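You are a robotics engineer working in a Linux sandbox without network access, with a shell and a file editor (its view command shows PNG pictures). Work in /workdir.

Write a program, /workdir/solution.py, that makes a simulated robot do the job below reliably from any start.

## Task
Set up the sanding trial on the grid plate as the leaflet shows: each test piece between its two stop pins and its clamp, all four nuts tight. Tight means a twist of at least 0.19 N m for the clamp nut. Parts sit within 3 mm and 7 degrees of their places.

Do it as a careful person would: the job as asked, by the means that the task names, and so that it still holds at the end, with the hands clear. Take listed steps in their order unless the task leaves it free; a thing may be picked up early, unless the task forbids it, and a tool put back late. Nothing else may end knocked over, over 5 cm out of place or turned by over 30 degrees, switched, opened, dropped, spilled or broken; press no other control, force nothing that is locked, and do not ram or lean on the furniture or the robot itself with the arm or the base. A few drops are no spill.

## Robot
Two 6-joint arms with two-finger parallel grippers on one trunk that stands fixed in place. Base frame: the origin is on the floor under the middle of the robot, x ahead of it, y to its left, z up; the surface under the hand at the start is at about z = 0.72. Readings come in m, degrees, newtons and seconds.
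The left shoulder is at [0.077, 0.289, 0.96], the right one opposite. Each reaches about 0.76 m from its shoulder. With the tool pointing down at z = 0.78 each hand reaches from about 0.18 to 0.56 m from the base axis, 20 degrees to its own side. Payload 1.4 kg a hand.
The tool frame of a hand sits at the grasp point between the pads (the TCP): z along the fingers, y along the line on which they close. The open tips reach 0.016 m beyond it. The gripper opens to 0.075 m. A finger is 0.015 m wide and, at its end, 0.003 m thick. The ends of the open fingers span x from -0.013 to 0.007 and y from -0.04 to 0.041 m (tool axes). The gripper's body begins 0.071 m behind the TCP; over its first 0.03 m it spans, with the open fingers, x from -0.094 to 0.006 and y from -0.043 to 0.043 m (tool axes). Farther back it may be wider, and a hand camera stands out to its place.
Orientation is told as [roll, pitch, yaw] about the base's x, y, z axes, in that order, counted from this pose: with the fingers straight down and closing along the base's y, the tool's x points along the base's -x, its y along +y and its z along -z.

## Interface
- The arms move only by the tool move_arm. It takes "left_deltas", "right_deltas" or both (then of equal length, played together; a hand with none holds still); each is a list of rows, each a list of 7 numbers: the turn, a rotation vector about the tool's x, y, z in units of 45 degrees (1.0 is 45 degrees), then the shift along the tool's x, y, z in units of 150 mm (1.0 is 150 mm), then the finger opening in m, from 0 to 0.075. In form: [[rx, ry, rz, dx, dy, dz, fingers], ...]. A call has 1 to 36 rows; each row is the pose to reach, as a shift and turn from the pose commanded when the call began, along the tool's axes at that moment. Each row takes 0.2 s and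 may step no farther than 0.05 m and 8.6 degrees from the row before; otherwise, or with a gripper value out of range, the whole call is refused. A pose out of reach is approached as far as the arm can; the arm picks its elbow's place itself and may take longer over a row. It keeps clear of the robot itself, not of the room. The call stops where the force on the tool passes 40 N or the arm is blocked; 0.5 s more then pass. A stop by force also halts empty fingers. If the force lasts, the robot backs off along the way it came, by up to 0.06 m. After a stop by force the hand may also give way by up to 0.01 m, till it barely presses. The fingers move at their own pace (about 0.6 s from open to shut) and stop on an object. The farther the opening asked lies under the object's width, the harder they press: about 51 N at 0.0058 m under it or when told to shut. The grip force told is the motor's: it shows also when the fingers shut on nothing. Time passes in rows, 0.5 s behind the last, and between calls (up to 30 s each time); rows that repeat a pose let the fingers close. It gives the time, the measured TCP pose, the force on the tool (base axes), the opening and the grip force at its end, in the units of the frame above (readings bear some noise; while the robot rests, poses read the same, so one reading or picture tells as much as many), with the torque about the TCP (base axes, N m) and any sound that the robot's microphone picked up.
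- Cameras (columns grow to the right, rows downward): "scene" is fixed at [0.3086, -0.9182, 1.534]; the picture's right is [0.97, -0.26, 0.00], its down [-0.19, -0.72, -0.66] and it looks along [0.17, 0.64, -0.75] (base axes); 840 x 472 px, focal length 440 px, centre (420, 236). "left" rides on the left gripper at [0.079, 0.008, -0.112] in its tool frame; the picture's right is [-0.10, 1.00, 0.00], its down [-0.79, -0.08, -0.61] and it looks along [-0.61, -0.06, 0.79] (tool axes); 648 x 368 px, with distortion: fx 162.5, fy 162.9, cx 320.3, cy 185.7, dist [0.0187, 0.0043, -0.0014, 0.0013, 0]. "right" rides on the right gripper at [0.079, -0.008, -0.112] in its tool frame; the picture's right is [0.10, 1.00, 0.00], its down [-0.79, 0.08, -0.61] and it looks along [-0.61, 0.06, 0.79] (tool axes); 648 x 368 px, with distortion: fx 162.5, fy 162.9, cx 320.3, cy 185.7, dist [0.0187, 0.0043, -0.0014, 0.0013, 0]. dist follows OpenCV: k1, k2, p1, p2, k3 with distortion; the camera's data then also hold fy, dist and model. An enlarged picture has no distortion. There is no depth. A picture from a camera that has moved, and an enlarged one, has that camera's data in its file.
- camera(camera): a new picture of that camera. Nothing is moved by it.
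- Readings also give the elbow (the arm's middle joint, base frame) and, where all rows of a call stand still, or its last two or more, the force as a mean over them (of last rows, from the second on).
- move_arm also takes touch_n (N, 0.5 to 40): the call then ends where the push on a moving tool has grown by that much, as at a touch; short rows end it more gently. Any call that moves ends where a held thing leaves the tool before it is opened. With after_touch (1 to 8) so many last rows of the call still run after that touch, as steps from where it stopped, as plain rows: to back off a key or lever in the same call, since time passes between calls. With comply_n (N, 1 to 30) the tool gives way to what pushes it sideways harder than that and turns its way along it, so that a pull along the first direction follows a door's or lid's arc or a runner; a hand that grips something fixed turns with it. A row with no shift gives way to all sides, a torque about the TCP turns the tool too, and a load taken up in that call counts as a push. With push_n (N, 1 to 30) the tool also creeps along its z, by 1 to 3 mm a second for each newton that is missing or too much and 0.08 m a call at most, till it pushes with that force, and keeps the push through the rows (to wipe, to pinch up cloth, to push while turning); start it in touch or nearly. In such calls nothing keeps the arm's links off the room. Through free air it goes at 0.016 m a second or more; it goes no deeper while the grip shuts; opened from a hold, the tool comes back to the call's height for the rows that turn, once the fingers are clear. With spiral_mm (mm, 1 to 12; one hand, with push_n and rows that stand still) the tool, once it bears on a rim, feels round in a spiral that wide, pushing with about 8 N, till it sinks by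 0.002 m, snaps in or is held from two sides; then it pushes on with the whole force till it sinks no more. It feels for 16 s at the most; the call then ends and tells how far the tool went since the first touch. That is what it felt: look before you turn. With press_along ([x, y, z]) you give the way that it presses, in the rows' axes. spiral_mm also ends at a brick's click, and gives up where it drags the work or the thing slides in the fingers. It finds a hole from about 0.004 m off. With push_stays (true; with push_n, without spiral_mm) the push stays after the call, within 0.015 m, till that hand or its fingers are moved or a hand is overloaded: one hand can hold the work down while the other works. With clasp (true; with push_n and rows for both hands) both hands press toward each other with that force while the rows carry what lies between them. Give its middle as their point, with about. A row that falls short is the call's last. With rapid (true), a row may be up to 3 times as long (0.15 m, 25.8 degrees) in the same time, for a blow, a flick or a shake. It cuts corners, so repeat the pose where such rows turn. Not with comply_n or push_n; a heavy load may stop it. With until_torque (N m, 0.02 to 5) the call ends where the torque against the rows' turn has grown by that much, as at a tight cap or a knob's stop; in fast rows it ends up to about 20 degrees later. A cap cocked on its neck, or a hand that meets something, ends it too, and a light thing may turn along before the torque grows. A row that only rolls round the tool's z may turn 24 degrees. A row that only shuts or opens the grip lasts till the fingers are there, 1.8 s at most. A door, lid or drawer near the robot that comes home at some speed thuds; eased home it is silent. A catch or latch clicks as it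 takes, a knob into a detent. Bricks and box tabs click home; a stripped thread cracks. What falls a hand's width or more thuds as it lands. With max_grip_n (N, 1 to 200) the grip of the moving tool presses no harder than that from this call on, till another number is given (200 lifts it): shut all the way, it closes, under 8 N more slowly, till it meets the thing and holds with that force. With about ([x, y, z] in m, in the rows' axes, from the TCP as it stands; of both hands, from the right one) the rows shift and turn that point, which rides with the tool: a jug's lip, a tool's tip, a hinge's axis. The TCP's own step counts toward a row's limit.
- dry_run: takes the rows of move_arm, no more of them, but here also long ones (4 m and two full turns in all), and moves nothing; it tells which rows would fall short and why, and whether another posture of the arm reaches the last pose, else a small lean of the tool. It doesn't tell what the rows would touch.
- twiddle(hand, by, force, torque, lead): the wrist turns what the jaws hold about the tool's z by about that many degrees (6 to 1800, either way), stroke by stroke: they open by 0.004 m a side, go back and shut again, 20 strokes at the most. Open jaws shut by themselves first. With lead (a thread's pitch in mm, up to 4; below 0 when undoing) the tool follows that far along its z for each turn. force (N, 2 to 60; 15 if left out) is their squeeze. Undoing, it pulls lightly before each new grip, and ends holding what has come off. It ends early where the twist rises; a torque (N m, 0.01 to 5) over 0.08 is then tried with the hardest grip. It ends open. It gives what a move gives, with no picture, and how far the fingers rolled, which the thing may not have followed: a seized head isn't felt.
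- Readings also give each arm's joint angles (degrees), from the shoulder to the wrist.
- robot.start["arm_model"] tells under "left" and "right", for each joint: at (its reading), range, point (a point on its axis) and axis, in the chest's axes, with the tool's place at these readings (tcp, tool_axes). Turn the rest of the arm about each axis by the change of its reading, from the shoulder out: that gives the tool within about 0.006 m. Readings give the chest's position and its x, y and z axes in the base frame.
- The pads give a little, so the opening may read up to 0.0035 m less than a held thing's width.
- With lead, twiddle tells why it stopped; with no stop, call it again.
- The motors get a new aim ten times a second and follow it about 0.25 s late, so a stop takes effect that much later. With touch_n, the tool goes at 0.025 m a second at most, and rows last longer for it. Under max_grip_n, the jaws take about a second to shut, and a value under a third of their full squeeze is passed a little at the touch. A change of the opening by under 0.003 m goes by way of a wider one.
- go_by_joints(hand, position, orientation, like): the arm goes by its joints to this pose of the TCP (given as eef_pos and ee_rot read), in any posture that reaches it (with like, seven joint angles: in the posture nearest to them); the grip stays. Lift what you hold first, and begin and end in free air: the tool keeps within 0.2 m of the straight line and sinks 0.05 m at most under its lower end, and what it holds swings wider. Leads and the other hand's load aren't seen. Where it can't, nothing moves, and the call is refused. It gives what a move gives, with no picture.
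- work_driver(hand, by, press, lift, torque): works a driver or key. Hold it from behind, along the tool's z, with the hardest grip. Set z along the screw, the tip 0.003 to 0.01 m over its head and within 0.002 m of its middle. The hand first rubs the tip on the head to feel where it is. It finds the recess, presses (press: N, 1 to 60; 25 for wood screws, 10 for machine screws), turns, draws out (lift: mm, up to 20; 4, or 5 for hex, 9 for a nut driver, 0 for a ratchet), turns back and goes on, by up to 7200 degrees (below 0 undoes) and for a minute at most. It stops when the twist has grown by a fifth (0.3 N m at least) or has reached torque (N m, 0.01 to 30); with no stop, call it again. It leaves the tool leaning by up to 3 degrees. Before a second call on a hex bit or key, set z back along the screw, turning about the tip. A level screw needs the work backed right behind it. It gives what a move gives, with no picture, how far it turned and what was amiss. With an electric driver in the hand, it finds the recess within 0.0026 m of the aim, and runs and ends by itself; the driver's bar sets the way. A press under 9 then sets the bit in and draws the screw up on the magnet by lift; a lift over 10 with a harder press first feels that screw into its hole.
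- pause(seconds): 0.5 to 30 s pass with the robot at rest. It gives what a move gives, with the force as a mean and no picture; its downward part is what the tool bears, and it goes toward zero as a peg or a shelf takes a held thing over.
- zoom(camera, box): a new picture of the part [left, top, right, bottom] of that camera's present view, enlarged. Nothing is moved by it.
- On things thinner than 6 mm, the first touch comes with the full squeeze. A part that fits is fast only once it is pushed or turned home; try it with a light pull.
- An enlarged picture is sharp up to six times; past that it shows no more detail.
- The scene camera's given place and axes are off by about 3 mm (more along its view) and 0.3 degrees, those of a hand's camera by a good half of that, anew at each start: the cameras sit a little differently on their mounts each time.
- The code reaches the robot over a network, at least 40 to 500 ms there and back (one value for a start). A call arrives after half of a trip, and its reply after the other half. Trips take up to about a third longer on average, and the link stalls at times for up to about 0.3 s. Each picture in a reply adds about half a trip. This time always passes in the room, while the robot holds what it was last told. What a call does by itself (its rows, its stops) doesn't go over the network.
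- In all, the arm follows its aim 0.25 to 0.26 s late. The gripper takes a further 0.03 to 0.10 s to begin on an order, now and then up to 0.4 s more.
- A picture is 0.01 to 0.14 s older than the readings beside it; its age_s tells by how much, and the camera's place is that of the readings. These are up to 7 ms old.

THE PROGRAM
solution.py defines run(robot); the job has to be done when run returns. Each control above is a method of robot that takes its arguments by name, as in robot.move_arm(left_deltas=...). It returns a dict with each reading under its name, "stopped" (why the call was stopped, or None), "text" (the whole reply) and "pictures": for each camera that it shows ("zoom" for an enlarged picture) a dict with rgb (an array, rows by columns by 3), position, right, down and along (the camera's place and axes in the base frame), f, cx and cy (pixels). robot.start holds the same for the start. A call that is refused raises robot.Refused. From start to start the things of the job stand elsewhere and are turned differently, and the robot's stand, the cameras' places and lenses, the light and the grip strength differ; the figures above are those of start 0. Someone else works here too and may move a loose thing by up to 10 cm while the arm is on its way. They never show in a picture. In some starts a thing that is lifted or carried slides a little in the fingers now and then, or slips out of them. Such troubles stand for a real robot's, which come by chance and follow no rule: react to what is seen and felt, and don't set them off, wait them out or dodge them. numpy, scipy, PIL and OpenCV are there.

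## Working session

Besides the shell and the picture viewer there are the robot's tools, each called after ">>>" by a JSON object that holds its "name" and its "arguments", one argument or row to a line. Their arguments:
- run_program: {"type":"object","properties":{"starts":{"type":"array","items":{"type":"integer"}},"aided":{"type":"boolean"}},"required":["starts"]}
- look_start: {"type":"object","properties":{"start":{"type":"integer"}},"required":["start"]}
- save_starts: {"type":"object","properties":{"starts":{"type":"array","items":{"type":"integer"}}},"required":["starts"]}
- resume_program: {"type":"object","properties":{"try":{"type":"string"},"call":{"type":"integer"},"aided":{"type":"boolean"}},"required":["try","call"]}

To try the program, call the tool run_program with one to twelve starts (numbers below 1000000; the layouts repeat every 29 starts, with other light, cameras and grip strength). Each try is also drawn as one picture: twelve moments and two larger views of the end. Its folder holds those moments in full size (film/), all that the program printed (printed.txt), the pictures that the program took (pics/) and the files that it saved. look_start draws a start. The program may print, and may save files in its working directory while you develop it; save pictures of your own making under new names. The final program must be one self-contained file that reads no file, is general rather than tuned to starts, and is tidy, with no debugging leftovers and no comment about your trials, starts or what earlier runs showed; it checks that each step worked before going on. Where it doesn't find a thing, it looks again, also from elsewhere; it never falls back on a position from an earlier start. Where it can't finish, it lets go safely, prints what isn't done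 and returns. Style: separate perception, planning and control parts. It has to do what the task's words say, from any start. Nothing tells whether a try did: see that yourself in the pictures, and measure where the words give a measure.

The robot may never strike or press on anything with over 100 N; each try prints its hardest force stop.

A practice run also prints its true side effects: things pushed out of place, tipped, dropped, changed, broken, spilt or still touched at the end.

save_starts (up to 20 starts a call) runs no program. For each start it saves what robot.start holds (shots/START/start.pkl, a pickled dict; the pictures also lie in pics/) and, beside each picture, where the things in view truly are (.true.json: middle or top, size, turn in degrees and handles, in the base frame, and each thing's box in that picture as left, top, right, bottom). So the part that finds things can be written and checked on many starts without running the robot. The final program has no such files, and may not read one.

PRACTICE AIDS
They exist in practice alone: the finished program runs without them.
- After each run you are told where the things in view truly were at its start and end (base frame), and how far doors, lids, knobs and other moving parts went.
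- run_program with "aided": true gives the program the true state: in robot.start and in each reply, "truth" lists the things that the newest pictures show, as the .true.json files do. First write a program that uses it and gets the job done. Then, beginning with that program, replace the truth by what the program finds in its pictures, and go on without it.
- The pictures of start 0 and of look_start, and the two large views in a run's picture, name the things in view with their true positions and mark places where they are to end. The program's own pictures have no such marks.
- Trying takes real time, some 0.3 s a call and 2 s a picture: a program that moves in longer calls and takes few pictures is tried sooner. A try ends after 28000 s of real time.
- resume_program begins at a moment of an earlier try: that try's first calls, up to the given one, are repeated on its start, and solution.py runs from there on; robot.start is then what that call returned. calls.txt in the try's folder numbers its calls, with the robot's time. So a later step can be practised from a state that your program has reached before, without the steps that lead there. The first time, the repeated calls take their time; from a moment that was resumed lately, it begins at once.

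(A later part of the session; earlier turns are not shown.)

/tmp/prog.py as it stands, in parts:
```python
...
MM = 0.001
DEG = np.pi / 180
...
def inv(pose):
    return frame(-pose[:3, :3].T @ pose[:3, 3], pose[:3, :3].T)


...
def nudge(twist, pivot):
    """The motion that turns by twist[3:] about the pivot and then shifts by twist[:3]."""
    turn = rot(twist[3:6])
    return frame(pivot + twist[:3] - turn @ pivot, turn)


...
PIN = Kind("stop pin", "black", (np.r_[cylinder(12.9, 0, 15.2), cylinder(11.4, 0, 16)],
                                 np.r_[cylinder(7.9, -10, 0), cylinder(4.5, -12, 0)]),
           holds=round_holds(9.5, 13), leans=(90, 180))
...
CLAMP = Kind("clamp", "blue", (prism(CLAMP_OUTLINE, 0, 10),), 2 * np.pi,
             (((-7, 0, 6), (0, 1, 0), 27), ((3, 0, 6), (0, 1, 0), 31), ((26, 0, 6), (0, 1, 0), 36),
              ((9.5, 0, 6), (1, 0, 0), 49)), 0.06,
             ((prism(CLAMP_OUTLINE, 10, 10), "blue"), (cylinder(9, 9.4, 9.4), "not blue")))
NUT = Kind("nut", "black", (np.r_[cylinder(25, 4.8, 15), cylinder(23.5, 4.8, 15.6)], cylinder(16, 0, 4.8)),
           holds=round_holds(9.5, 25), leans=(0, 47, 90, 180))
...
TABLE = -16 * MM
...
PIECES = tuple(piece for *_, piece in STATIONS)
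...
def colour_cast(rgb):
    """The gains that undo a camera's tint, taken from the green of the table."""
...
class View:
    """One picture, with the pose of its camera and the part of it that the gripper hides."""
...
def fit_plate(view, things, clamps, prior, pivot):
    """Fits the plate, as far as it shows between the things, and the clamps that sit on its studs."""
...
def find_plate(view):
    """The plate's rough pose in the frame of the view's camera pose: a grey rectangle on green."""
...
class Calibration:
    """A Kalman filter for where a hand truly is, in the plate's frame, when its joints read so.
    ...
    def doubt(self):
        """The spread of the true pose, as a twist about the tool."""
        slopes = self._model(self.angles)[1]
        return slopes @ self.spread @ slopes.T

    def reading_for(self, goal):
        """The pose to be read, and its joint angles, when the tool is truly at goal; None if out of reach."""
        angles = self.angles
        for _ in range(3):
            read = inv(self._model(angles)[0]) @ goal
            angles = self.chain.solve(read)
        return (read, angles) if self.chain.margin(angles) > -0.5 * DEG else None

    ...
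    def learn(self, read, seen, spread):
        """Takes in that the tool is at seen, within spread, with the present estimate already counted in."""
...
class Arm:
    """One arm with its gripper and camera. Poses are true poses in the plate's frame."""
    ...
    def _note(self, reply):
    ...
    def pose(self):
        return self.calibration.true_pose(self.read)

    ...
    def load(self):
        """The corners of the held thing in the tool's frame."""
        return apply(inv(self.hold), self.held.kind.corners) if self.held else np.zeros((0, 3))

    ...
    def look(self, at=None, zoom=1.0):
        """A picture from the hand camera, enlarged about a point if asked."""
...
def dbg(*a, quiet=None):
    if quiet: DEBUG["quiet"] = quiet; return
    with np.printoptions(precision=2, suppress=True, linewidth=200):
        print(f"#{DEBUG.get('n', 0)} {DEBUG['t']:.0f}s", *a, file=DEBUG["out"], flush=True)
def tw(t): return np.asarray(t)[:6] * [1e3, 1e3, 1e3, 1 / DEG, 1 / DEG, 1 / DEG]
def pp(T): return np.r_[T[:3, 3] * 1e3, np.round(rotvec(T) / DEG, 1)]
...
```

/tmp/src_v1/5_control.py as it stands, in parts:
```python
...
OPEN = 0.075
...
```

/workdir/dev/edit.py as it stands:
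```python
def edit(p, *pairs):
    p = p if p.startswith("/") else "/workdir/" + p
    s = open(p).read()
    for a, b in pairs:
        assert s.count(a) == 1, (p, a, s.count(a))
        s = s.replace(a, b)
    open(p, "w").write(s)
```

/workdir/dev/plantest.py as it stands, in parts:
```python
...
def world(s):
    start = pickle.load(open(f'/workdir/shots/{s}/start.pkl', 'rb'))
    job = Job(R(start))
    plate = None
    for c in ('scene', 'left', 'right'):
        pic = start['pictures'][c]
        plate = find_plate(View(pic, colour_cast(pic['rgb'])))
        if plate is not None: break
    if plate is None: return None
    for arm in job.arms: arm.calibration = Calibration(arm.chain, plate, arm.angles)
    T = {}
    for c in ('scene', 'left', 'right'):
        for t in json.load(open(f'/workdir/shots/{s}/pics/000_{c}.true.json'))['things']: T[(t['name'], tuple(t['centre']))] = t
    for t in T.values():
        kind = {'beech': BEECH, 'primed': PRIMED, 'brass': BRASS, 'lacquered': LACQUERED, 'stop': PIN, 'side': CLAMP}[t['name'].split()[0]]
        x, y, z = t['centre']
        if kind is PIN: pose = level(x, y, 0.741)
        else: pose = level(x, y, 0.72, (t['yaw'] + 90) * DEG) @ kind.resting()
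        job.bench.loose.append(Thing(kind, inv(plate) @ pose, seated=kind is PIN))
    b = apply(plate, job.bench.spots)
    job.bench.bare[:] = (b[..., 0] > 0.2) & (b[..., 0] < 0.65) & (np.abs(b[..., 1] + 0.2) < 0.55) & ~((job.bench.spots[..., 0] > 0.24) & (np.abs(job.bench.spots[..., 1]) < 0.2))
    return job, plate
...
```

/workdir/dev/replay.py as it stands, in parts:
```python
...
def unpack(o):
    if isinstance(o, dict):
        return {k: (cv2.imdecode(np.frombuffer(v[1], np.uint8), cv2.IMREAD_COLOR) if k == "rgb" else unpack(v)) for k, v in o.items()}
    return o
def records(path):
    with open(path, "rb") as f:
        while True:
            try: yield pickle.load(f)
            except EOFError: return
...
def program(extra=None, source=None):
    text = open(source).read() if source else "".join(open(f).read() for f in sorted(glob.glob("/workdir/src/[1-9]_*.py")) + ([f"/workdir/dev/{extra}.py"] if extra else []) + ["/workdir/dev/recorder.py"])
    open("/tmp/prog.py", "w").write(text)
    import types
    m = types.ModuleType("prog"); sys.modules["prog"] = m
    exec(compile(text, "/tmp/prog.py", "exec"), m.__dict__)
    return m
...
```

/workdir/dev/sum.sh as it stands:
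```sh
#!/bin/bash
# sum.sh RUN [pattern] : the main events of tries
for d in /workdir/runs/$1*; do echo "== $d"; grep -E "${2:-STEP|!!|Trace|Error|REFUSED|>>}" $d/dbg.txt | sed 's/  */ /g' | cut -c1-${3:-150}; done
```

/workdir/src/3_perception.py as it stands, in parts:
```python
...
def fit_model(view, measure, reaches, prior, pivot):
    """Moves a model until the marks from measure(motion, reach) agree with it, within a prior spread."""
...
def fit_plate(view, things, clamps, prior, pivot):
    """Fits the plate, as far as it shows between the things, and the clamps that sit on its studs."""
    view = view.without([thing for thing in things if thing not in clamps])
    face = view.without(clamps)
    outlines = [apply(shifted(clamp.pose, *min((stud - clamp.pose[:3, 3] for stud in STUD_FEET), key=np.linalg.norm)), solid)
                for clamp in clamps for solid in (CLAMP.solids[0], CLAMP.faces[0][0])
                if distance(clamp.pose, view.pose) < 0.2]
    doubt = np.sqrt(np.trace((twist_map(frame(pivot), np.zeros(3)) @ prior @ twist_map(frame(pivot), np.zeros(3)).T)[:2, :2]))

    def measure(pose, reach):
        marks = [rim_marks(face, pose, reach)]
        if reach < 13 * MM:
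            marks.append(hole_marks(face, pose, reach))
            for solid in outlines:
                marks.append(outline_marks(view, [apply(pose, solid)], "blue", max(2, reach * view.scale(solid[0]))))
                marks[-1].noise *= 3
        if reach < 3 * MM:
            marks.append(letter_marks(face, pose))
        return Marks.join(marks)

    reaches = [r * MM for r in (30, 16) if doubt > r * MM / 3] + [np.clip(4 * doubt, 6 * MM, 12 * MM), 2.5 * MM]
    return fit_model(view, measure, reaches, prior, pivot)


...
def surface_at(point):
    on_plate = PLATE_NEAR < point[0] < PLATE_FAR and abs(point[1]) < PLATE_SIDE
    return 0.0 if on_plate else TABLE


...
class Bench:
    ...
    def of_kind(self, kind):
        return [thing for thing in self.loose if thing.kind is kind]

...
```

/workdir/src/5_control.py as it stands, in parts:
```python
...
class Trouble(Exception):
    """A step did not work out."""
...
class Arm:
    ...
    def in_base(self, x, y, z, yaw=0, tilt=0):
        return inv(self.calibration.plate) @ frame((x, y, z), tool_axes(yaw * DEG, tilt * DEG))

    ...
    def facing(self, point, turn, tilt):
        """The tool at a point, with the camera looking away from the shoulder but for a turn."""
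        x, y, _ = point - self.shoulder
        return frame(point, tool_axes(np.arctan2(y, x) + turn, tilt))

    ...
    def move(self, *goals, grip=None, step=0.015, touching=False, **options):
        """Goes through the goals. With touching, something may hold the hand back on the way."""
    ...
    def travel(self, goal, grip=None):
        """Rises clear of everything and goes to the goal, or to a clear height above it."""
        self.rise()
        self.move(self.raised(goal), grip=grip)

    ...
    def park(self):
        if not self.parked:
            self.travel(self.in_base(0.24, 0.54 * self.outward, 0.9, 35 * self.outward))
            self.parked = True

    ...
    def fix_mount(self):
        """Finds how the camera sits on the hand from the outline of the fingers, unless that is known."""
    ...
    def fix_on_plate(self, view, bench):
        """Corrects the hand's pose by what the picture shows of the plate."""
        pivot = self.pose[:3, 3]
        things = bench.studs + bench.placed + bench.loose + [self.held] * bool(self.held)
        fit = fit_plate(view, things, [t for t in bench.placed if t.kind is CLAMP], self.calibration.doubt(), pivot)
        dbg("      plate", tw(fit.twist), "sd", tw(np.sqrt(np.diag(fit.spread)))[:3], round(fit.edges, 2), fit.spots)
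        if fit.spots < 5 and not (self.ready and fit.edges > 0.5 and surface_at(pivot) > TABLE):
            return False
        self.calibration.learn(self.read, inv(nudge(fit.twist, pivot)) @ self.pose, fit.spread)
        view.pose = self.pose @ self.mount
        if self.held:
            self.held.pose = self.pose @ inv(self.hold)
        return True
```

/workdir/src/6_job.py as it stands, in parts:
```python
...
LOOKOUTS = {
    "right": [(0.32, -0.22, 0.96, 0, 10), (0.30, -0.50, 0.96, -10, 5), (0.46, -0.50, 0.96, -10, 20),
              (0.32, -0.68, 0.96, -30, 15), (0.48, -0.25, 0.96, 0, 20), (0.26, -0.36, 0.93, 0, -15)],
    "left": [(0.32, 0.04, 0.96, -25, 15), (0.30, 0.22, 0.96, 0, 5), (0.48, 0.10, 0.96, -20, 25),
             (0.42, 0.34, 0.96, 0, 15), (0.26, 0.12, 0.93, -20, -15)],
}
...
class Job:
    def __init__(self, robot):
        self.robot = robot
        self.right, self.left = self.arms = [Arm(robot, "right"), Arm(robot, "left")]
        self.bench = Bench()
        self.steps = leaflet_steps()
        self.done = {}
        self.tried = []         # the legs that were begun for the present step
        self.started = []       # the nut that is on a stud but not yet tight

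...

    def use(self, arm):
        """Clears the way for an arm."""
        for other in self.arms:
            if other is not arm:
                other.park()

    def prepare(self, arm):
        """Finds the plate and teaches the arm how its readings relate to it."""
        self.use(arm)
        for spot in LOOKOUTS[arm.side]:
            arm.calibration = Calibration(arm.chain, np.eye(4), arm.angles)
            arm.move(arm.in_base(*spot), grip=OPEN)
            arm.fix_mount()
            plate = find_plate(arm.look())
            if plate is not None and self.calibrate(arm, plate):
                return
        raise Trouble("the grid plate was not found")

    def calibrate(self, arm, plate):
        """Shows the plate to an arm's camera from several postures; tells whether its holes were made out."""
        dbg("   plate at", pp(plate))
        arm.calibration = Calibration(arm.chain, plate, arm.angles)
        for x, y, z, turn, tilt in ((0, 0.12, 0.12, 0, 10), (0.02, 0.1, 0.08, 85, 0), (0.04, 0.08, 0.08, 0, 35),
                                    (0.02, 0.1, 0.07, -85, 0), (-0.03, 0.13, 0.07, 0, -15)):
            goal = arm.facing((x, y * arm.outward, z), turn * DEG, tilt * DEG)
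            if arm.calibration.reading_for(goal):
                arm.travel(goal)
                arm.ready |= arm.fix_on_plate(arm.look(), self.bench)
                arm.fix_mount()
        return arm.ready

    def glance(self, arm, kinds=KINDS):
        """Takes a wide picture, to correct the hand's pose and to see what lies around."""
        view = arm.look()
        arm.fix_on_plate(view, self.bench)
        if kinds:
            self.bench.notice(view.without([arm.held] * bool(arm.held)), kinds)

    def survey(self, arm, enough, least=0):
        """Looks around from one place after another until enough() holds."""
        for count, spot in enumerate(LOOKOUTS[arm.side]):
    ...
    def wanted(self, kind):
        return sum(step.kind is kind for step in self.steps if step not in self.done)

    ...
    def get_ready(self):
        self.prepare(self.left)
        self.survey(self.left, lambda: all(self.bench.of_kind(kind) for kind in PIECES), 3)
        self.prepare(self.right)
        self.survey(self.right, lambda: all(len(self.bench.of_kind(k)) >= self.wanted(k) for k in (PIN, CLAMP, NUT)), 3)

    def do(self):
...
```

View /workdir/pics/show.png

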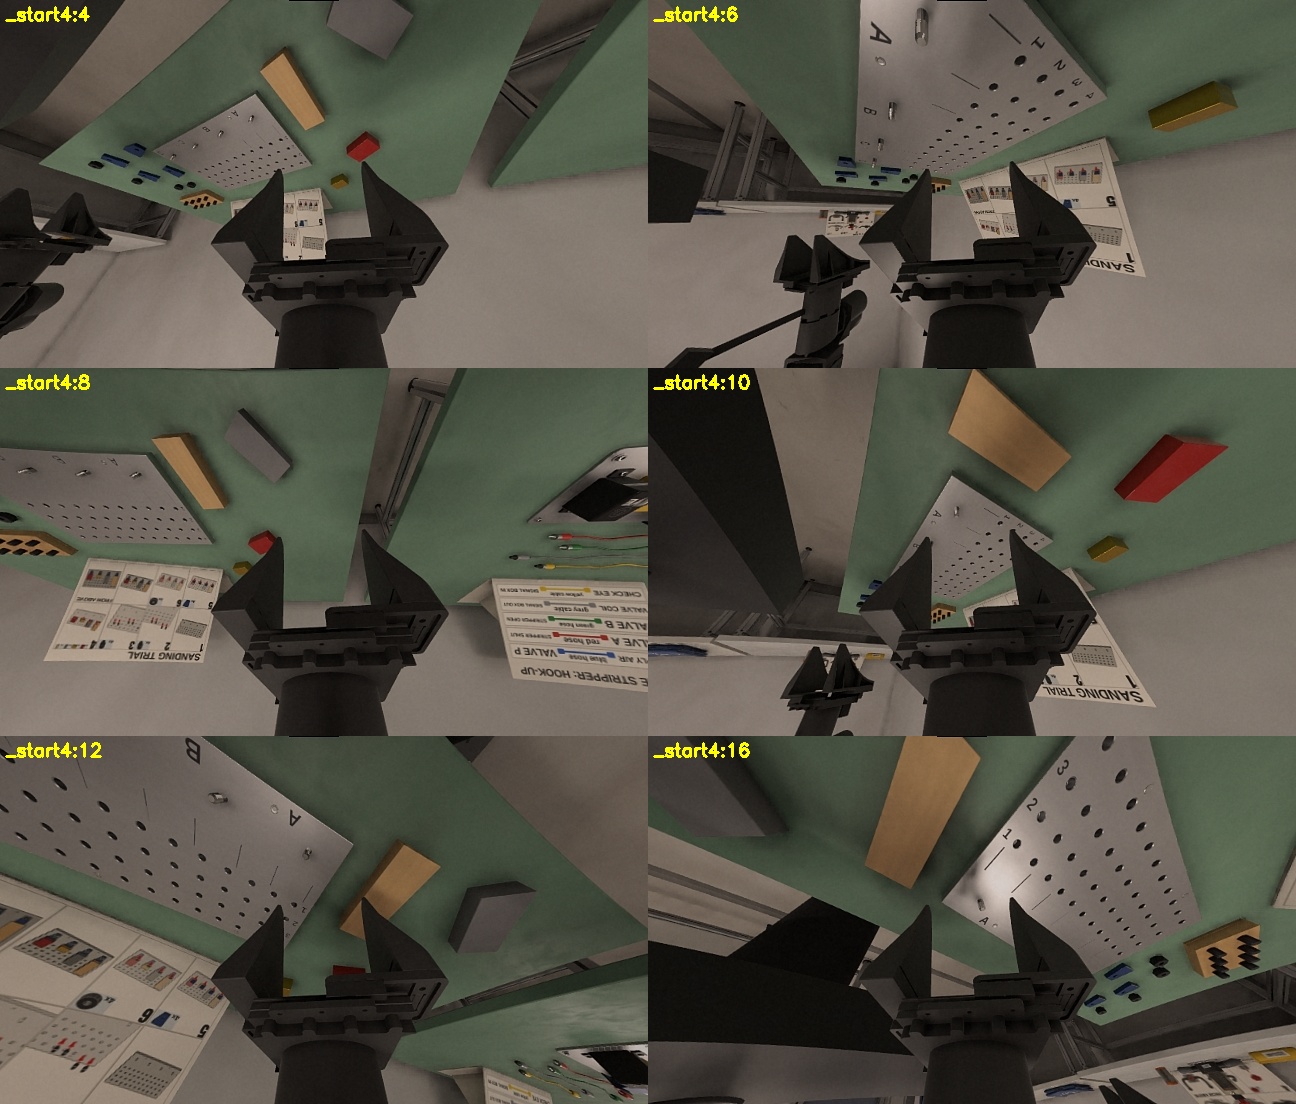

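```bash
cd /workdir && cat > /tmp/t.py <<'EOF'
import sys; sys.path.insert(0,'/workdir/dev')
from replay import *
m = program(); np.set_printoptions(precision=0, suppress=True, linewidth=200)
from prog import *
class R:
    def __init__(s, start): s.start = start
def trial(start, side, reply=None, truth=None, tag=""):
    arm = Arm(R(start), side)
    if reply: arm._note(reply)
    pic = (reply or start)['pictures'][side]
    class Rb:
        def camera(s, camera): return {'pictures': {side: pic}}
    arm.robot = Rb()
    view = arm.look(); plate = find_plate(view)
    if plate is None: print(tag, side, None); return
    arm.calibration = Calibration(arm.chain, plate, arm.angles)
    arm.calibration.spread[:2, :2] *= 4
    view.pose = arm.pose @ arm.mount; out = []
    pivot = arm.pose[:3, 3]
    fit = fit_plate(view, [], [], arm.calibration.doubt(), pivot)
    arm.calibration.learn(arm.read, inv(nudge(fit.twist, pivot)) @ arm.pose, fit.spread)
    print(tag, side, 'rough', m.pp(plate)[:2] - truth, 'fit', m.pp(arm.calibration.plate)[:2] - truth, round(fit.edges, 2), fit.spots, m.tw(np.sqrt(np.diag(fit.spread))))
for d in sorted(glob.glob('/workdir/shots/*'), key=lambda d: int(d.split('/')[-1])):
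    start = pickle.load(open(d + '/start.pkl', 'rb'))
    pic = start['pictures']['scene']; p = find_plate(View(pic, colour_cast(pic['rgb'])))
    truth = np.array([464, -200]) if p is None else m.pp(p)[:2]
    for side in ('left', 'right'): trial(start, side, None, truth, d.split('/')[-1])
it = records('/workdir/runs/033_start4/calls.pkl'); start = unpack(next(it))
for n, (name, kw, r) in enumerate(it, 1):
    if name == 'camera': trial(start, 'left', unpack(r), np.array([416, -304]), f'4:{n}')
EOF
python3 /tmp/t.py
```

```text
0 left rough [ 0. 24.] fit [13.  4.] 0.97 38 [1. 0. 1. 0. 0. 0.]
0 right rough [-68. -28.] fit [-35.  21.] 0.94 47 [1. 0. 1. 0. 0. 0.]
1 left rough [ -8. -12.] fit [-6. -4.] 0.98 31 [1. 1. 2. 0. 0. 0.]
1 right rough [12. 24.] fit [22. -8.] 0.7 32 [1. 1. 2. 0. 0. 0.]
2 left rough [-32.   8.] fit [-6. -6.] 0.8 26 [1. 1. 1. 0. 0. 0.]
2 right rough [-20.   8.] fit [-12.   7.] 0.74 19 [2. 1. 3. 0. 0. 0.]
3 left rough [-12.  12.] fit [6. 2.] 0.98 30 [1. 1. 2. 0. 0. 0.]
3 right rough [ -4. -36.] fit [12. -4.] 0.95 17 [2. 1. 2. 0. 0. 0.]
4 left rough [-52.  88.] fit [-3. -3.] 1.0 40 [1. 0. 1. 0. 0. 0.]
4 right rough [-16. -16.] fit [-17.   6.] 0.69 25 [2. 1. 2. 0. 0. 0.]
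5 left rough [-16.   0.] fit [-4.  8.] 0.96 33 [1. 1. 1. 0. 0. 0.]
5 right rough [ 16. -16.] fit [13.  0.] 0.9 21 [2. 1. 2. 0. 0. 0.]
6 left rough [ -8. -12.] fit [-5.  6.] 0.96 37 [1. 1. 1. 0. 0. 0.]
6 right rough [-16. -52.] fit [ -4. -59.] 0.44 6 [3. 1. 4. 0. 0. 0.]
7 left rough [-16.  12.] fit [14. -6.] 0.99 45 [1. 0. 1. 0. 0. 0.]
7 right rough [  0. -24.] fit [24. -0.] 0.66 44 [1. 0. 1. 0. 0. 0.]
8 left rough [ 0. -8.] fit [-6.  4.] 0.99 43 [1. 0. 1. 0. 0. 0.]
8 right rough [-12.  16.] fit [-14.   1.] 0.81 38 [2. 1. 1. 0. 0. 0.]
9 left rough [-20.  36.] fit [15.  0.] 0.99 30 [1. 1. 1. 0. 0. 0.]
9 right rough [-20.  36.] fit [-16.   2.] 0.65 41 [1. 0. 1. 0. 0. 0.]
10 left rough [-12.  16.] fit [8. 1.] 0.98 30 [1. 1. 1. 0. 0. 0.]
10 right rough [-52. -40.] fit [-21. -46.] 0.51 6 [3. 1. 3. 0. 0. 0.]
11 left rough [-28.  24.] fit [-2. -0.] 0.99 42 [1. 0. 1. 0. 0. 0.]
11 right rough [-24.   0.] fit [-5.  9.] 0.99 32 [1. 1. 1. 0. 0. 0.]
12 left rough [4. 0.] fit [4. 4.] 0.7 45 [1. 0. 1. 0. 0. 0.]
12 right rough [32.  0.] fit [41.  0.] 0.65 46 [1. 0. 1. 0. 0. 0.]
13 left rough [12.  0.] fit [8. 1.] 0.96 45 [1. 0. 1. 0. 0. 0.]
13 right rough [-20.  16.] fit [-9.  5.] 0.82 45 [1. 0. 1. 0. 0. 0.]
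14 left rough [-16.   4.] fit [10.  0.] 0.98 40 [1. 0. 1. 0. 0. 0.]
14 right rough [ -8. -24.] fit [-3.  4.] 0.88 28 [1. 1. 2. 0. 0. 0.]Traceback (most recent call last):
  File "/tmp/t.py", line 30, in <module>
    if name == 'camera': trial(start, 'left', unpack(r), np.array([416, -304]), f'4:{n}')
                         ~~~~~^^^^^^^^^^^^^^^^^^^^^^^^^^^^^^^^^^^^^^^^^^^^^^^^^^^^^^^^^^^
  File "/tmp/t.py", line 9, in trial
    if reply: arm._note(reply)
              ~~~~~~~~~^^^^^^^
  File "/tmp/prog.py", line 1215, in _note
    turn = Rotation.from_euler("xyz", reply[side + "_ee_rot"], degrees=True).as_matrix()
                                      ~~~~~^^^^^^^^^^^^^^^^^^
KeyError: 'left_ee_rot'
```

```bash
cd /workdir && sed -i 's/reaches = \[r \* MM for r in (30, 16) if/reaches = [r * MM for r in (50, 30, 16) if/' src/3_perception.py && python3 - <<'EOF'
s = open('/tmp/t.py').read()
s = s.replace("if name == 'camera': trial(start, 'left', unpack(r), np", "if name == 'move_arm': last = r\n    if name == 'camera': trial(start, 'left', dict(last, pictures=unpack(r)['pictures']), np")
open('/tmp/t.py', 'w').write(s)
EOF
python3 /tmp/t.py | awk '{print}' | cut -c1-80
```

```text
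0 left rough [ 0. 24.] fit [13.  4.] 0.97 38 [1. 0. 1. 0. 0. 0.]
0 right rough [-68. -28.] fit [-35.  21.] 0.93 47 [1. 0. 1. 0. 0. 0.]
1 left rough [ -8. -12.] fit [-6. -4.] 0.97 31 [1. 1. 2. 0. 0. 0.]
1 right rough [12. 24.] fit [23. -8.] 0.68 32 [1. 1. 2. 0. 0. 0.]
2 left rough [-32.   8.] fit [-6. -6.] 0.8 26 [1. 1. 1. 0. 0. 0.]
2 right rough [-20.   8.] fit [-12.   7.] 0.75 19 [2. 1. 3. 0. 0. 0.]
3 left rough [-12.  12.] fit [6. 2.] 0.98 30 [1. 1. 2. 0. 0. 0.]
3 right rough [ -4. -36.] fit [12. -4.] 0.95 17 [2. 1. 2. 0. 0. 0.]
4 left rough [-52.  88.] fit [ 58. 115.] 0.33 1 [3. 2. 6. 1. 1. 0.]
4 right rough [-16. -16.] fit [-17.   6.] 0.68 25 [2. 1. 2. 0. 0. 0.]
5 left rough [-16.   0.] fit [-4.  8.] 0.96 33 [1. 1. 1. 0. 0. 0.]
5 right rough [ 16. -16.] fit [13.  0.] 0.9 21 [2. 1. 2. 0. 0. 0.]
6 left rough [ -8. -12.] fit [-5.  6.] 0.96 37 [1. 1. 1. 0. 0. 0.]
6 right rough [-16. -52.] fit [-16.  10.] 0.66 33 [1. 1. 2. 0. 0. 0.]
7 left rough [-16.  12.] fit [14. -6.] 0.99 45 [1. 0. 1. 0. 0. 0.]
7 right rough [  0. -24.] fit [24. -0.] 0.66 44 [1. 0. 1. 0. 0. 0.]
8 left rough [ 0. -8.] fit [-6.  4.] 0.99 43 [1. 0. 1. 0. 0. 0.]
8 right rough [-12.  16.] fit [-14.   1.] 0.81 38 [2. 1. 1. 0. 0. 0.]
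9 left rough [-20.  36.] fit [15.  0.] 0.99 30 [1. 1. 1. 0. 0. 0.]
9 right rough [-20.  36.] fit [-16.   2.] 0.65 41 [1. 0. 1. 0. 0. 0.]
10 left rough [-12.  16.] fit [8. 1.] 0.98 30 [1. 1. 1. 0. 0. 0.]
10 right rough [-52. -40.] fit [-39.  18.] 0.74 43 [1. 0. 1. 0. 0. 0.]
11 left rough [-28.  24.] fit [-2. -0.] 0.99 42 [1. 0. 1. 0. 0. 0.]
11 right rough [-24.   0.] fit [-5.  9.] 0.99 32 [1. 1. 1. 0. 0. 0.]
12 left rough [4. 0.] fit [4. 4.] 0.71 45 [1. 0. 1. 0. 0. 0.]
12 right rough [32.  0.] fit [41.  0.] 0.66 46 [1. 0. 1. 0. 0. 0.]
13 left rough [12.  0.] fit [8. 1.] 0.95 45 [1. 0. 1. 0. 0. 0.]
13 right rough [-20.  16.] fit [-9.  5.] 0.7 45 [1. 0. 1. 0. 0. 0.]
14 left rough [-16.   4.] fit [10.  0.] 0.98 40 [1. 0. 1. 0. 0. 0.]
14 right rough [ -8. -24.] fit [-3.  4.] 0.88 28 [1. 1. 2. 0. 0. 0.]
4:4 left rough [-60.  56.] fit [32. 43.] 0.5 2 [3. 1. 3. 0. 1. 0.]
4:6 left rough [-24.  32.] fit [ 8. -2.] 0.45 9 [1. 0. 0. 0. 0. 0.]
4:8 left rough [-80. 104.] fit [ 14. 114.] 0.37 7 [2. 1. 3. 0. 0. 0.]
4:10 left rough [-36.  36.] fit [-1. -9.] 0.99 38 [1. 0. 1. 0. 0. 0.]
4:12 left rough [-48.  28.] fit [-2. -2.] 0.57 15 [0. 1. 1. 0. 0. 0.]
4:14 left rough [-36.  40.] fit [ 2. -7.] 0.88 26 [0. 0. 0. 0. 0. 0.]
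4:16 left rough [-24.  24.] fit [ -4. -15.] 0.82 44 [0. 0. 0. 0. 0. 0.]
4:18 left None
4:20 left None
4:22 left None
```

```bash
cd /workdir && cat > /tmp/e5.py <<'EOF'
import sys; sys.path.insert(0, '/workdir/dev')
from edit import edit
edit('src/3_perception.py',
 ('''    reaches = [r * MM for r in (50, 30, 16) if doubt > r * MM / 3] + [np.clip(4 * doubt, 6 * MM, 12 * MM), 2.5 * MM]
    return fit_model(view, measure, reaches, prior, pivot)
''', '''    reaches = [r * MM for r in (50, 30, 16) if doubt > r * MM / 3] + [np.clip(4 * doubt, 6 * MM, 12 * MM), 2.5 * MM]
    fits = [fit_model(view, measure, reaches[first:], prior, pivot) for first in range(len(reaches) - 1)]
    return max(fits, key=lambda fit: fit.spots + 10 * fit.edges)
'''))
edit('src/5_control.py',
 ("        if fit.spots < 5 and not (self.ready and fit.edges > 0.5 and surface_at(pivot) > TABLE):\n",
  "        if fit.spots < (5 if self.ready else 14) and not (self.ready and fit.edges > 0.5 and surface_at(pivot) > TABLE):\n"))
s = open('/workdir/src/6_job.py').read()
a, b = s.index("    def use(self"), s.index("    def glance(")
s = s[:a] + '''    def use(self, arm):
        """Clears the way for an arm."""
        for other in (self.right, self.left):
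            if other is not arm:
                other.park()

    def sight_plate(self, arm, goal):
        """Goes to a pose and starts an arm's calibration anew from there; tells whether the plate shows at all."""
        arm.move(goal, grip=OPEN)
        arm.fix_mount()
        arm.calibration, arm.ready = Calibration(arm.chain, np.eye(4), arm.angles), False
        view = arm.look()
        plate = find_plate(view)
        if plate is not None:
            dbg("   plate at", pp(plate))
            arm.calibration = Calibration(arm.chain, plate, arm.angles)
            view.pose = arm.pose @ arm.mount
            arm.ready = arm.fix_on_plate(view, self.bench)
        return plate is not None

    def calibrate(self, arm):
        """Shows the plate to an arm's camera from several postures; tells whether it mostly was where expected."""
        fixes = []
        for x, y, z, turn, tilt in ((0, 0.12, 0.12, 0, 10), (0.02, 0.1, 0.08, 85, 0), (0.04, 0.08, 0.08, 0, 35),
                                    (0.02, 0.1, 0.07, -85, 0), (-0.03, 0.13, 0.07, 0, -15), (-0.04, 0.16, 0.07, 0, 20)):
            goal = arm.facing((x, y * arm.outward, z), turn * DEG, tilt * DEG)
            if len(fixes) < 5 and arm.calibration.reading_for(goal):
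                arm.travel(goal)
                fixes.append(arm.fix_on_plate(arm.look(), self.bench))
                arm.fix_mount()
        return 2 * sum(fixes) > len(fixes)

    def prepare(self, arm):
        """Finds the plate and teaches an arm how its readings relate to it; tells whether that worked."""
        self.use(arm)
        for spot in LOOKOUTS[arm.side]:
            if self.sight_plate(arm, arm.in_base(*spot)) and not arm.ready:
                nearer = arm.facing((-0.02, 0.16 * arm.outward, 0.16), 0, 20 * DEG)
                if arm.calibration.reading_for(nearer):
                    self.sight_plate(arm, nearer)
            if arm.ready and self.calibrate(arm):
                return True
        return False

''' + s[b:]
open('/workdir/src/6_job.py', 'w').write(s)
edit('src/6_job.py',
 ('''        self.right, self.left = self.arms = [Arm(robot, "right"), Arm(robot, "left")]
''', '''        self.right, self.left = Arm(robot, "right"), Arm(robot, "left")
        self.arms = []          # the arms that know where the plate is
'''),
 ('''        self.prepare(self.left)
        self.survey(self.left, lambda: all(self.bench.of_kind(kind) for kind in PIECES), 3)
        self.prepare(self.right)
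        self.survey(self.right, lambda: all(len(self.bench.of_kind(k)) >= self.wanted(k) for k in (PIN, CLAMP, NUT)), 3)
''', '''        for arm, kinds in ((self.left, PIECES), (self.right, (PIN, CLAMP, NUT))):
            if self.prepare(arm):
                self.arms.insert(0, arm)
                self.survey(arm, lambda: all(len(self.bench.of_kind(kind)) >= self.wanted(kind) for kind in kinds), 3)
        if not self.arms:
            raise Trouble("the grid plate was not found")
'''))
edit('dev/plantest.py', ("    plate = None\n", "    plate = None; job.arms = [job.right, job.left]\n"))
EOF
python3 /tmp/e5.py; dev/sum.sh 033_start0 'STEP|!!|truth|Trace|Error|REFUSED| leg ' 125 | awk '{if ($0 ~ /truth/ && t++ > 2) next; if ($0 !~ /truth/) t = 0; print}' | grep -v truth | head -150
```

```text
== /workdir/runs/033_start0
#34 53s STEP stop pin A
#34 53s leg right final cost 0.5 tilts [20, 20] yaws -14 30 width 13 27
#50 69s !! DROP stop pin 0 [ 82.18 -235.92 52.55 -0.5 -0.2 0.5 ]
#50 69s !! the stop pin was dropped
#50 69s STEP stop pin A
#52 71s leg right final cost 0.5 tilts [20, 20] yaws 16 30 width 13 27
#84 104s STEP stop pin A
#84 104s leg right final cost 3.1 tilts [50, -40] yaws 0 -75 width 13 27
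#88 108s !! the stop pin is not where it was seen
#88 108s STEP stop pin A
#88 108s leg right final cost 0.2 tilts [10, 10] yaws -14 15 width 13 27
#104 127s !! DROP stop pin 0.91 [95.03 91.59 52.6 -0.2 0.3 27.3 ]
#104 127s !! the stop pin was dropped
#104 127s STEP stop pin A
#107 136s leg left [ 161.73 139. -9.55 -110.4 29.6 110.4 ] cost 9.1 tilts [35, 35] yaws -86 -30 width 13 27
#128 169s leg right final cost 5.0 tilts [50, -40] yaws -30 -75 width 13 27
#135 177s !! the stop pin is not where it was seen
#135 177s STEP stop pin A
#136 179s leg right final cost 0.2 tilts [10, 10] yaws 16 15 width 13 27
#163 209s STEP stop pin B
#163 209s leg right final cost 0.1 tilts [10, 10] yaws -29 15 width 13 27
#178 226s !! DROP stop pin 0 [ 85.52 -312.37 51.86 0. -0.1 0.7 ]
#178 226s !! the stop pin was dropped
#178 226s STEP stop pin B
#180 227s leg right [ 41. -258.27 -9.55 90.7 52.4 -90.7 ] cost 12.1 tilts [30, 30] yaws -87 -120 width 13 27
#200 252s leg right final cost 4.2 tilts [50, -40] yaws 60 -75 width 13 27
#235 298s STEP stop pin B
#235 298s leg right final cost 4.6 tilts [50, -40] yaws -29 -75 width 13 27
#244 308s !! the stop pin is not where it was seen
#244 308s STEP stop pin B
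#245 310s leg right final cost 0.1 tilts [10, 10] yaws -29 15 width 13 27
#261 329s !! DROP stop pin 0.36 [ 78.51 -215.61 52.39 -0. -0.7 16.8 ]
#261 329s !! the stop pin was dropped
#261 329s STEP stop pin B
#263 330s leg right [ 140. -180. 0. 0. 180. 0.] cost 36.3 tilts [10, 10] yaws -15 -15 width 13 27
#267 341s !! the stop pin is not where it was seen
#267 341s STEP stop pin B
#267 341s leg right [160. 22. -9.55 69.3 69.3 -69.3 ] cost 8.0 tilts [0, 0] yaws -13 -90 width 13 27
#271 345s !! the stop pin is not where it was seen
#271 345s STEP stop pin B
#271 345s leg right [ 140. -180. 0. 46.6 173.9 -0. ] cost 36.4 tilts [10, 10] yaws 15 -15 width 13 27
#275 356s !! the stop pin is not where it was seen
#275 356s STEP stop pin B
#275 356s leg right [160. 22. -9.55 69.3 69.3 -69.3 ] cost 9.3 tilts [0, 0] yaws 15 -90 width 13 27
#280 360s !! the stop pin is not where it was seen
#280 360s STEP stop pin B
#280 360s leg right final cost 0.5 tilts [0, 0] yaws -134 0 width 13 27
#311 398s STEP stop pin C
#311 398s leg right [ 161.73 -159. -9.55 110.4 29.6 -110.4 ] cost 6.8 tilts [10, 10] yaws -22 30 width 13 27
#316 403s !! the stop pin is not where it was seen
#316 403s STEP stop pin C
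#316 403s leg right final cost 4.1 tilts [50, -40] yaws -31 -75 width 13 27
#323 411s !! the stop pin is not where it was seen
#323 411s STEP stop pin C
#324 413s leg right final cost 0.0 tilts [0, 0] yaws -14 0 width 13 27
#328 417s !! the stop pin is not where it was seen
#328 417s STEP stop pin C
#328 417s leg right [ 140. -180. 0. 0. 180. 0.] cost 36.5 tilts [10, 10] yaws -15 -15 width 13 27
#344 442s !! DROP stop pin 0.54 [ 113.54 -197.8 60.21 0.5 -179.1 -2.4 ]
#344 442s !! the stop pin was dropped
#344 442s STEP stop pin C
#344 442s !! the right hand cannot reach [ 0.114 -0.198 0.07 ]
#344 442s STEP stop pin C
#344 442s !! the right hand cannot reach [ 0.114 -0.198 0.07 ]
#344 442s STEP stop pin C
#344 442s !! the right hand cannot reach [ 0.114 -0.198 0.07 ]
#344 442s STEP stop pin C
#344 442s !! the right hand cannot reach [ 0.114 -0.198 0.07 ]
#344 442s STEP stop pin C
#344 442s !! the right hand cannot reach [ 0.114 -0.198 0.07 ]
#344 442s STEP stop pin C
#344 442s !! the right hand cannot reach [ 0.114 -0.198 0.07 ]
#344 442s !! GAVE UP the right hand cannot reach [ 0.114 -0.198 0.07 ]
#344 442s STEP stop pin C
#344 442s leg right final cost 0.5 tilts [20, 20] yaws -29 15 width 13 27
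#360 458s !! DROP stop pin 0 [ 126.54 -352.05 52.97 0.2 0. 0.8 ]
#360 458s !! the stop pin was dropped
#360 458s STEP stop pin C
#362 459s leg right final cost 0.5 tilts [20, 20] yaws 1 15 width 13 27
#400 495s STEP stop pin D
#400 495s !! the stop pin lies where no hand can take it
#400 495s STEP stop pin D
#404 502s leg right [ 41. -258.27 -9.55 90.7 52.4 -90.7 ] cost 8.0 tilts [5, 5] yaws -23 -120 width 13 27
#409 508s !! the stop pin is not where it was seen
#409 508s STEP stop pin D
#409 508s leg right [ 41. -258.27 -9.55 90.7 52.4 -90.7 ] cost 9.1 tilts [15, 15] yaws -28 -120 width 13 27
#414 511s !! the stop pin is not where it was seen
#414 511s STEP stop pin D
#414 511s leg right final cost 0.1 tilts [10, 10] yaws -14 0 width 13 27
#430 528s !! DROP stop pin 0.24 [ 101.9 -238.43 54.47 -0.3 -0.2 4. ]
#430 528s !! the stop pin was dropped
#430 528s STEP stop pin D
#432 530s leg right [ 40. -260. 0. -46.6 173.9 0. ] cost 36.4 tilts [5, 5] yaws -30 0 width 13 27
#453 561s leg right [ 40. -260. 0. -155.9 90. 0. ] cost 36.2 tilts [0, 0] yaws -90 0 width 13 27
#475 596s leg right [ 40. -260. 0. 173.9 46.6 -0. ] cost 36.2 tilts [0, 0] yaws -90 0 width 13 27
#495 630s leg right [ 40. -260. 0. 173.9 46.6 -0. ] cost 36.3 tilts [15, 15] yaws -30 -30 width 13 27
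#515 659s !! the stop pin could not be brought to its place
#515 659s STEP stop pin D
#515 659s leg right [ 40. -260. 0. -173.9 46.6 0. ] cost 36.4 tilts [15, 15] yaws 30 -30 width 13 27
#519 668s !! the stop pin is not where it was seen
#519 668s STEP stop pin D
#519 668s !! the stop pin lies where no hand can take it
#519 668s STEP stop pin D
#525 682s leg right [ -60. -218. -9.55 69.3 69.3 -69.3 ] cost 8.1 tilts [-5, -5] yaws -25 -90 width 13 27
#529 688s !! the stop pin is not where it was seen
#529 688s STEP stop pin D
#529 688s leg right [ 40. -260. 0. 0. 180. 0.] cost 36.1 tilts [0, 0] yaws 0 0 width 13 27
#533 699s !! the stop pin is not where it was seen
#533 699s STEP stop pin D
#533 699s leg right [ 161. -158.27 -9.55 90.7 52.4 -90.7 ] cost 10.8 tilts [5, 5] yaws -24 -120 width 13 27
#538 703s !! the stop pin is not where it was seen
#538 703s !! GAVE UP the stop pin is not where it was seen
#538 703s STEP stop pin D
#538 703s !! the stop pin lies where no hand can take it
#538 703s STEP stop pin D
#540 706s leg right [-161. -178.27 -9.55 46.7 80.9 -46.7 ] cost 8.0 tilts [5, 5] yaws -24 -60 width 13 27
#545 710s !! the stop pin is not where it was seen
#545 710s STEP stop pin D
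#549 718s leg right final cost 2.8 tilts [50, -40] yaws -33 -90 width 13 27
#554 722s !! the stop pin is not where it was seen
#554 722s STEP stop pin D
#564 741s leg right final cost 4.4 tilts [40, -50] yaws -32 -105 width 13 27
#579 758s !! DROP stop pin 0 [ 172.73 133.4 43.93 -104.2 31.9 112. ]
#579 758s !! the stop pin was dropped
#579 758s STEP stop pin D
#591 779s leg right final cost 5.7 tilts [50, -40] yaws -34 -90 width 13 27
#598 786s !! the stop pin is not where it was seen
#598 786s STEP stop pin D
#603 796s leg right final cost 5.8 tilts [40, -50] yaws -29 -105 width 13 27
#608 801s !! the stop pin is not where it was seen
#608 801s STEP stop pin D
#618 820s leg right final cost 7.6 tilts [40, -50] yaws -33 -105 width 13 27
#647 854s STEP beech test piece A
#647 854s leg right final cost 0.1 tilts [0, 0] yaws -11 0 width 50 64
#663 873s !! DROP beech test piece 0 [-74.29 265.33 40.82 0.3 0.2 169.1 ]
#663 873s !! the beech test piece was dropped
#663 873s STEP beech test piece A
#666 883s leg left final cost 0.4 tilts [10, 10] yaws -14 0 width 50 64
#671 887s !! the beech test piece is not where it was seen
#671 887s STEP beech test piece A
#674 898s leg right final cost 4.4 tilts [0, 0] yaws -13 0 width 50 64
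#702 927s STEP primed test piece B
#702 927s leg right final cost 2.1 tilts [20, 20] yaws 2 0 width 50 64
#717 942s !! DROP primed test piece 0 [-85.92 363.82 47.57 0.3 -0.3 1.6 ]
#717 942s !! the primed test piece was dropped
#717 942s STEP primed test piece B
#721 957s leg right final cost 2.8 tilts [20, 20] yaws 2 0 width 50 64
#752 990s STEP brass test piece C
#752 990s leg right final cost 1.5 tilts [35, 35] yaws 28 0 width 50 64
```

```bash
cd /workdir && for s in 0 9; do awk '/DROP/{print; next} /truth/{ if ($0 !~ /tilt.: 0[,}]/ && $0 !~ /tilt.: [0-3][,}]/) print}' runs/033_start$s/dbg.txt | sed "s/  */ /g; s/'size': \[[^]]*\],//" | cut -c1-110; done
```

```text
#50 69s !! DROP stop pin 0 [ 82.18 -235.92 52.55 -0.5 -0.2 0.5 ]
#104 127s !! DROP stop pin 0.91 [95.03 91.59 52.6 -0.2 0.3 27.3 ]
#104 127s truth [106.9 89.42 17.15] { 'yaw': 3.0, 'tilt': 91}
#178 226s !! DROP stop pin 0 [ 85.52 -312.37 51.86 0. -0.1 0.7 ]
#178 226s truth [170.17 114.42 1.79] { 'yaw': 60.0, 'tilt': 90}
#178 226s truth [ 78.65 -352.55 22.31] { 'yaw': 2.0, 'tilt': 90}
#261 329s !! DROP stop pin 0.36 [ 78.51 -215.61 52.39 -0. -0.7 16.8 ]
#261 329s truth [169.15 116.77 1.2 ] { 'yaw': 60.0, 'tilt': 90}
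#344 442s !! DROP stop pin 0.54 [ 113.54 -197.8 60.21 0.5 -179.1 -2.4 ]
#344 442s truth [169.8 115.52 1.22] { 'yaw': 60.0, 'tilt': 90}
#344 442s truth [ 135.47 -216.51 1.94] { 'yaw': -113.0, 'tilt': 90}
#360 458s !! DROP stop pin 0 [ 126.54 -352.05 52.97 0.2 0. 0.8 ]
#360 458s truth [169.8 115.52 1.22] { 'yaw': 60.0, 'tilt': 90}
#360 458s truth [ 135.47 -216.51 1.94] { 'yaw': -113.0, 'tilt': 90}
#430 528s !! DROP stop pin 0.24 [ 101.9 -238.43 54.47 -0.3 -0.2 4. ]
#430 528s truth [169.55 116.19 0.52] { 'yaw': 60.0, 'tilt': 90}
#430 528s truth [ 135.64 -215.88 1.2 ] { 'yaw': -113.0, 'tilt': 90}
#579 758s !! DROP stop pin 0 [ 172.73 133.4 43.93 -104.2 31.9 112. ]
#579 758s truth [168.26 115.64 2.02] { 'yaw': 60.0, 'tilt': 90}
#579 758s truth [ 135.67 -215.49 1.69] { 'yaw': -113.0, 'tilt': 90}
#579 758s truth [ 48.25 -290.74 -0.14] { 'yaw': -116.0, 'tilt': 90}
#663 873s !! DROP beech test piece 0 [-74.29 265.33 40.82 0.3 0.2 169.1 ]
#717 942s !! DROP primed test piece 0 [-85.92 363.82 47.57 0.3 -0.3 1.6 ]
#768 1008s !! DROP brass test piece 0 [185.37 207.4 45.81 0.2 -0.2 28.1 ]
#820 1063s !! DROP lacquered test piece 0.8 [ 6.37 -48.69 39.43 -0.4 0.1 30.2 ]
#820 1063s truth [ 16.36 -65.11 41.25] { 'yaw': 120.0, 'tilt': 30}
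#890 1161s !! DROP beech test piece 0 [ 24.35 135.79 41.81 -0.1 -1.2 -2.2 ]
#1088 1483s !! DROP lacquered test piece 0.43 [ 16.88 -98.26 35.47 0.6 -0.6 36.5 ]
#1166 1567s !! DROP clamp 0 [-128.96 -266.78 42.19 1.8 1.1 6.2 ]
#1214 1621s !! DROP clamp 0 [-108.97 -327.26 39.81 -2.8 -0.2 -155.2 ]
#1262 1680s !! DROP clamp 0.3 [ -29.53 -171.77 40.99 1. 0.3 -5. ]
#1262 1680s truth [ -39.1 -234.87 -3.74] { 'yaw': 49.0, 'tilt': 180}
#1314 1734s !! DROP clamp 0.4 [ -62.36 -249.53 40.79 0.8 0.1 -2.4 ]
#1314 1734s truth [-64.04 -64.99 11.51] { 'yaw': 89.0, 'tilt': 180}
#1381 1793s !! DROP nut 0 [-152.69 -405.76 38.02 0.4 -0.3 0.1 ]
#1571 2389s !! DROP nut 0 [ -0.14 -238.44 40.36 0. 0.5 -0.3 ]
#1689 2674s !! DROP nut 0 [ -95.57 -424.83 40.58 0.6 -0.4 -0.1 ]
#1758 2808s !! DROP nut 0.83 [ 0.05 -238.11 40.42 -0.1 -0.3 -0.1 ]
#55 76s !! DROP stop pin 0.44 [ 104.18 -75.61 52.16 0.3 -0.6 -165.1 ]
#55 76s truth [ 86.51 -57.26 12.46] { 'yaw': -161.0, 'tilt': 90}
#168 191s !! DROP stop pin 0.7 [ 111.68 7.61 55.06 0.4 -0.4 -161.4 ]
#168 191s truth [97.81 9.68 12.75] { 'yaw': -128.0, 'tilt': 90}
#215 238s !! DROP stop pin 0 [ 101.12 -342.41 61.07 -0.1 2.7 171.8 ]
#215 238s truth [ 28.9 -342.78 -4.72] { 'yaw': -91.0, 'tilt': 90}
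#270 301s !! DROP stop pin 0.76 [ 71.24 -65.89 53.38 0.7 0.1 -147.7 ]
#270 301s truth [ 29.23 -342.68 -4.54] { 'yaw': -91.0, 'tilt': 90}
#374 422s !! DROP stop pin 0.13 [ 116.89 -342.91 56.4 -0.8 -0.2 176.8 ]
#374 422s truth [ 28.73 -343.21 -4.52] { 'yaw': -91.0, 'tilt': 90}
#442 524s !! DROP stop pin 0 [ 32.66 -332.96 48.65 0.8 89.2 -0.7 ]
#442 524s truth [ 30.67 -342.44 -4.58] { 'yaw': -91.0, 'tilt': 90}
#734 879s !! DROP stop pin 0 [ 72.83 -68.05 57.61 0.2 179.7 0.8 ]
#734 879s truth [ 78.13 -100.82 11.98] { 'yaw': 17.0, 'tilt': 90}
#805 965s !! DROP beech test piece 0.64 [-12.9 181.91 42.46 -0. -0.1 6.1 ]
#805 965s truth [-24.3 203.46 9.93] { 'yaw': -90.0, 'tilt': 20}
#840 999s !! DROP primed test piece 0.44 [-67.96 228.55 45.11 0.1 0. 160.1 ]
#890 1061s !! DROP brass test piece 0 [170.39 241.39 44.74 -0. -0.1 164.2 ]
#942 1120s !! DROP lacquered test piece 0.06 [ 75.98 279.82 41.85 0.2 -0.3 109.2 ]
#1100 1274s !! DROP clamp 0.63 [-105.31 11.9 40.86 0.9 0.2 -9.3 ]
#1157 1326s !! DROP clamp 0.35 [ -69.28 -133.36 40.79 1.6 0.8 -14.4 ]
#1157 1326s truth [ -78.54 -129.52 16.76] { 'yaw': -136.0, 'tilt': 40}
#1269 1453s !! DROP clamp 0.89 [-71.16 -74.51 42.02 0. -0.1 -1.1 ]
#1269 1453s truth [ -78.51 -129.57 16.78] { 'yaw': -136.0, 'tilt': 40}
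#1269 1453s truth [-65.51 -81.85 21.01] { 'yaw': -90.0, 'tilt': 35}
#1399 1598s !! DROP beech test piece 0.19 [-17.24 198.58 30.81 -1.7 -0.2 179.4 ]
#1399 1598s truth [ -5.56 231.96 13.21] { 'yaw': -50.0, 'tilt': 90}
#1989 2405s !! DROP nut 0 [-149.55 -397.98 40.75 0.2 -0.5 -0.5 ]
#2100 2824s !! DROP nut 0 [ -15.22 -417.63 57.75 -0. 179.9 -0.1 ]
#2159 3002s !! DROP nut 0 [ -38.84 -362.51 55.23 0.3 179.3 0.6 ]
#2300 3494s !! DROP nut 0.74 [ -55.01 -235.04 54.73 35.4 -176.4 0.5 ]
```

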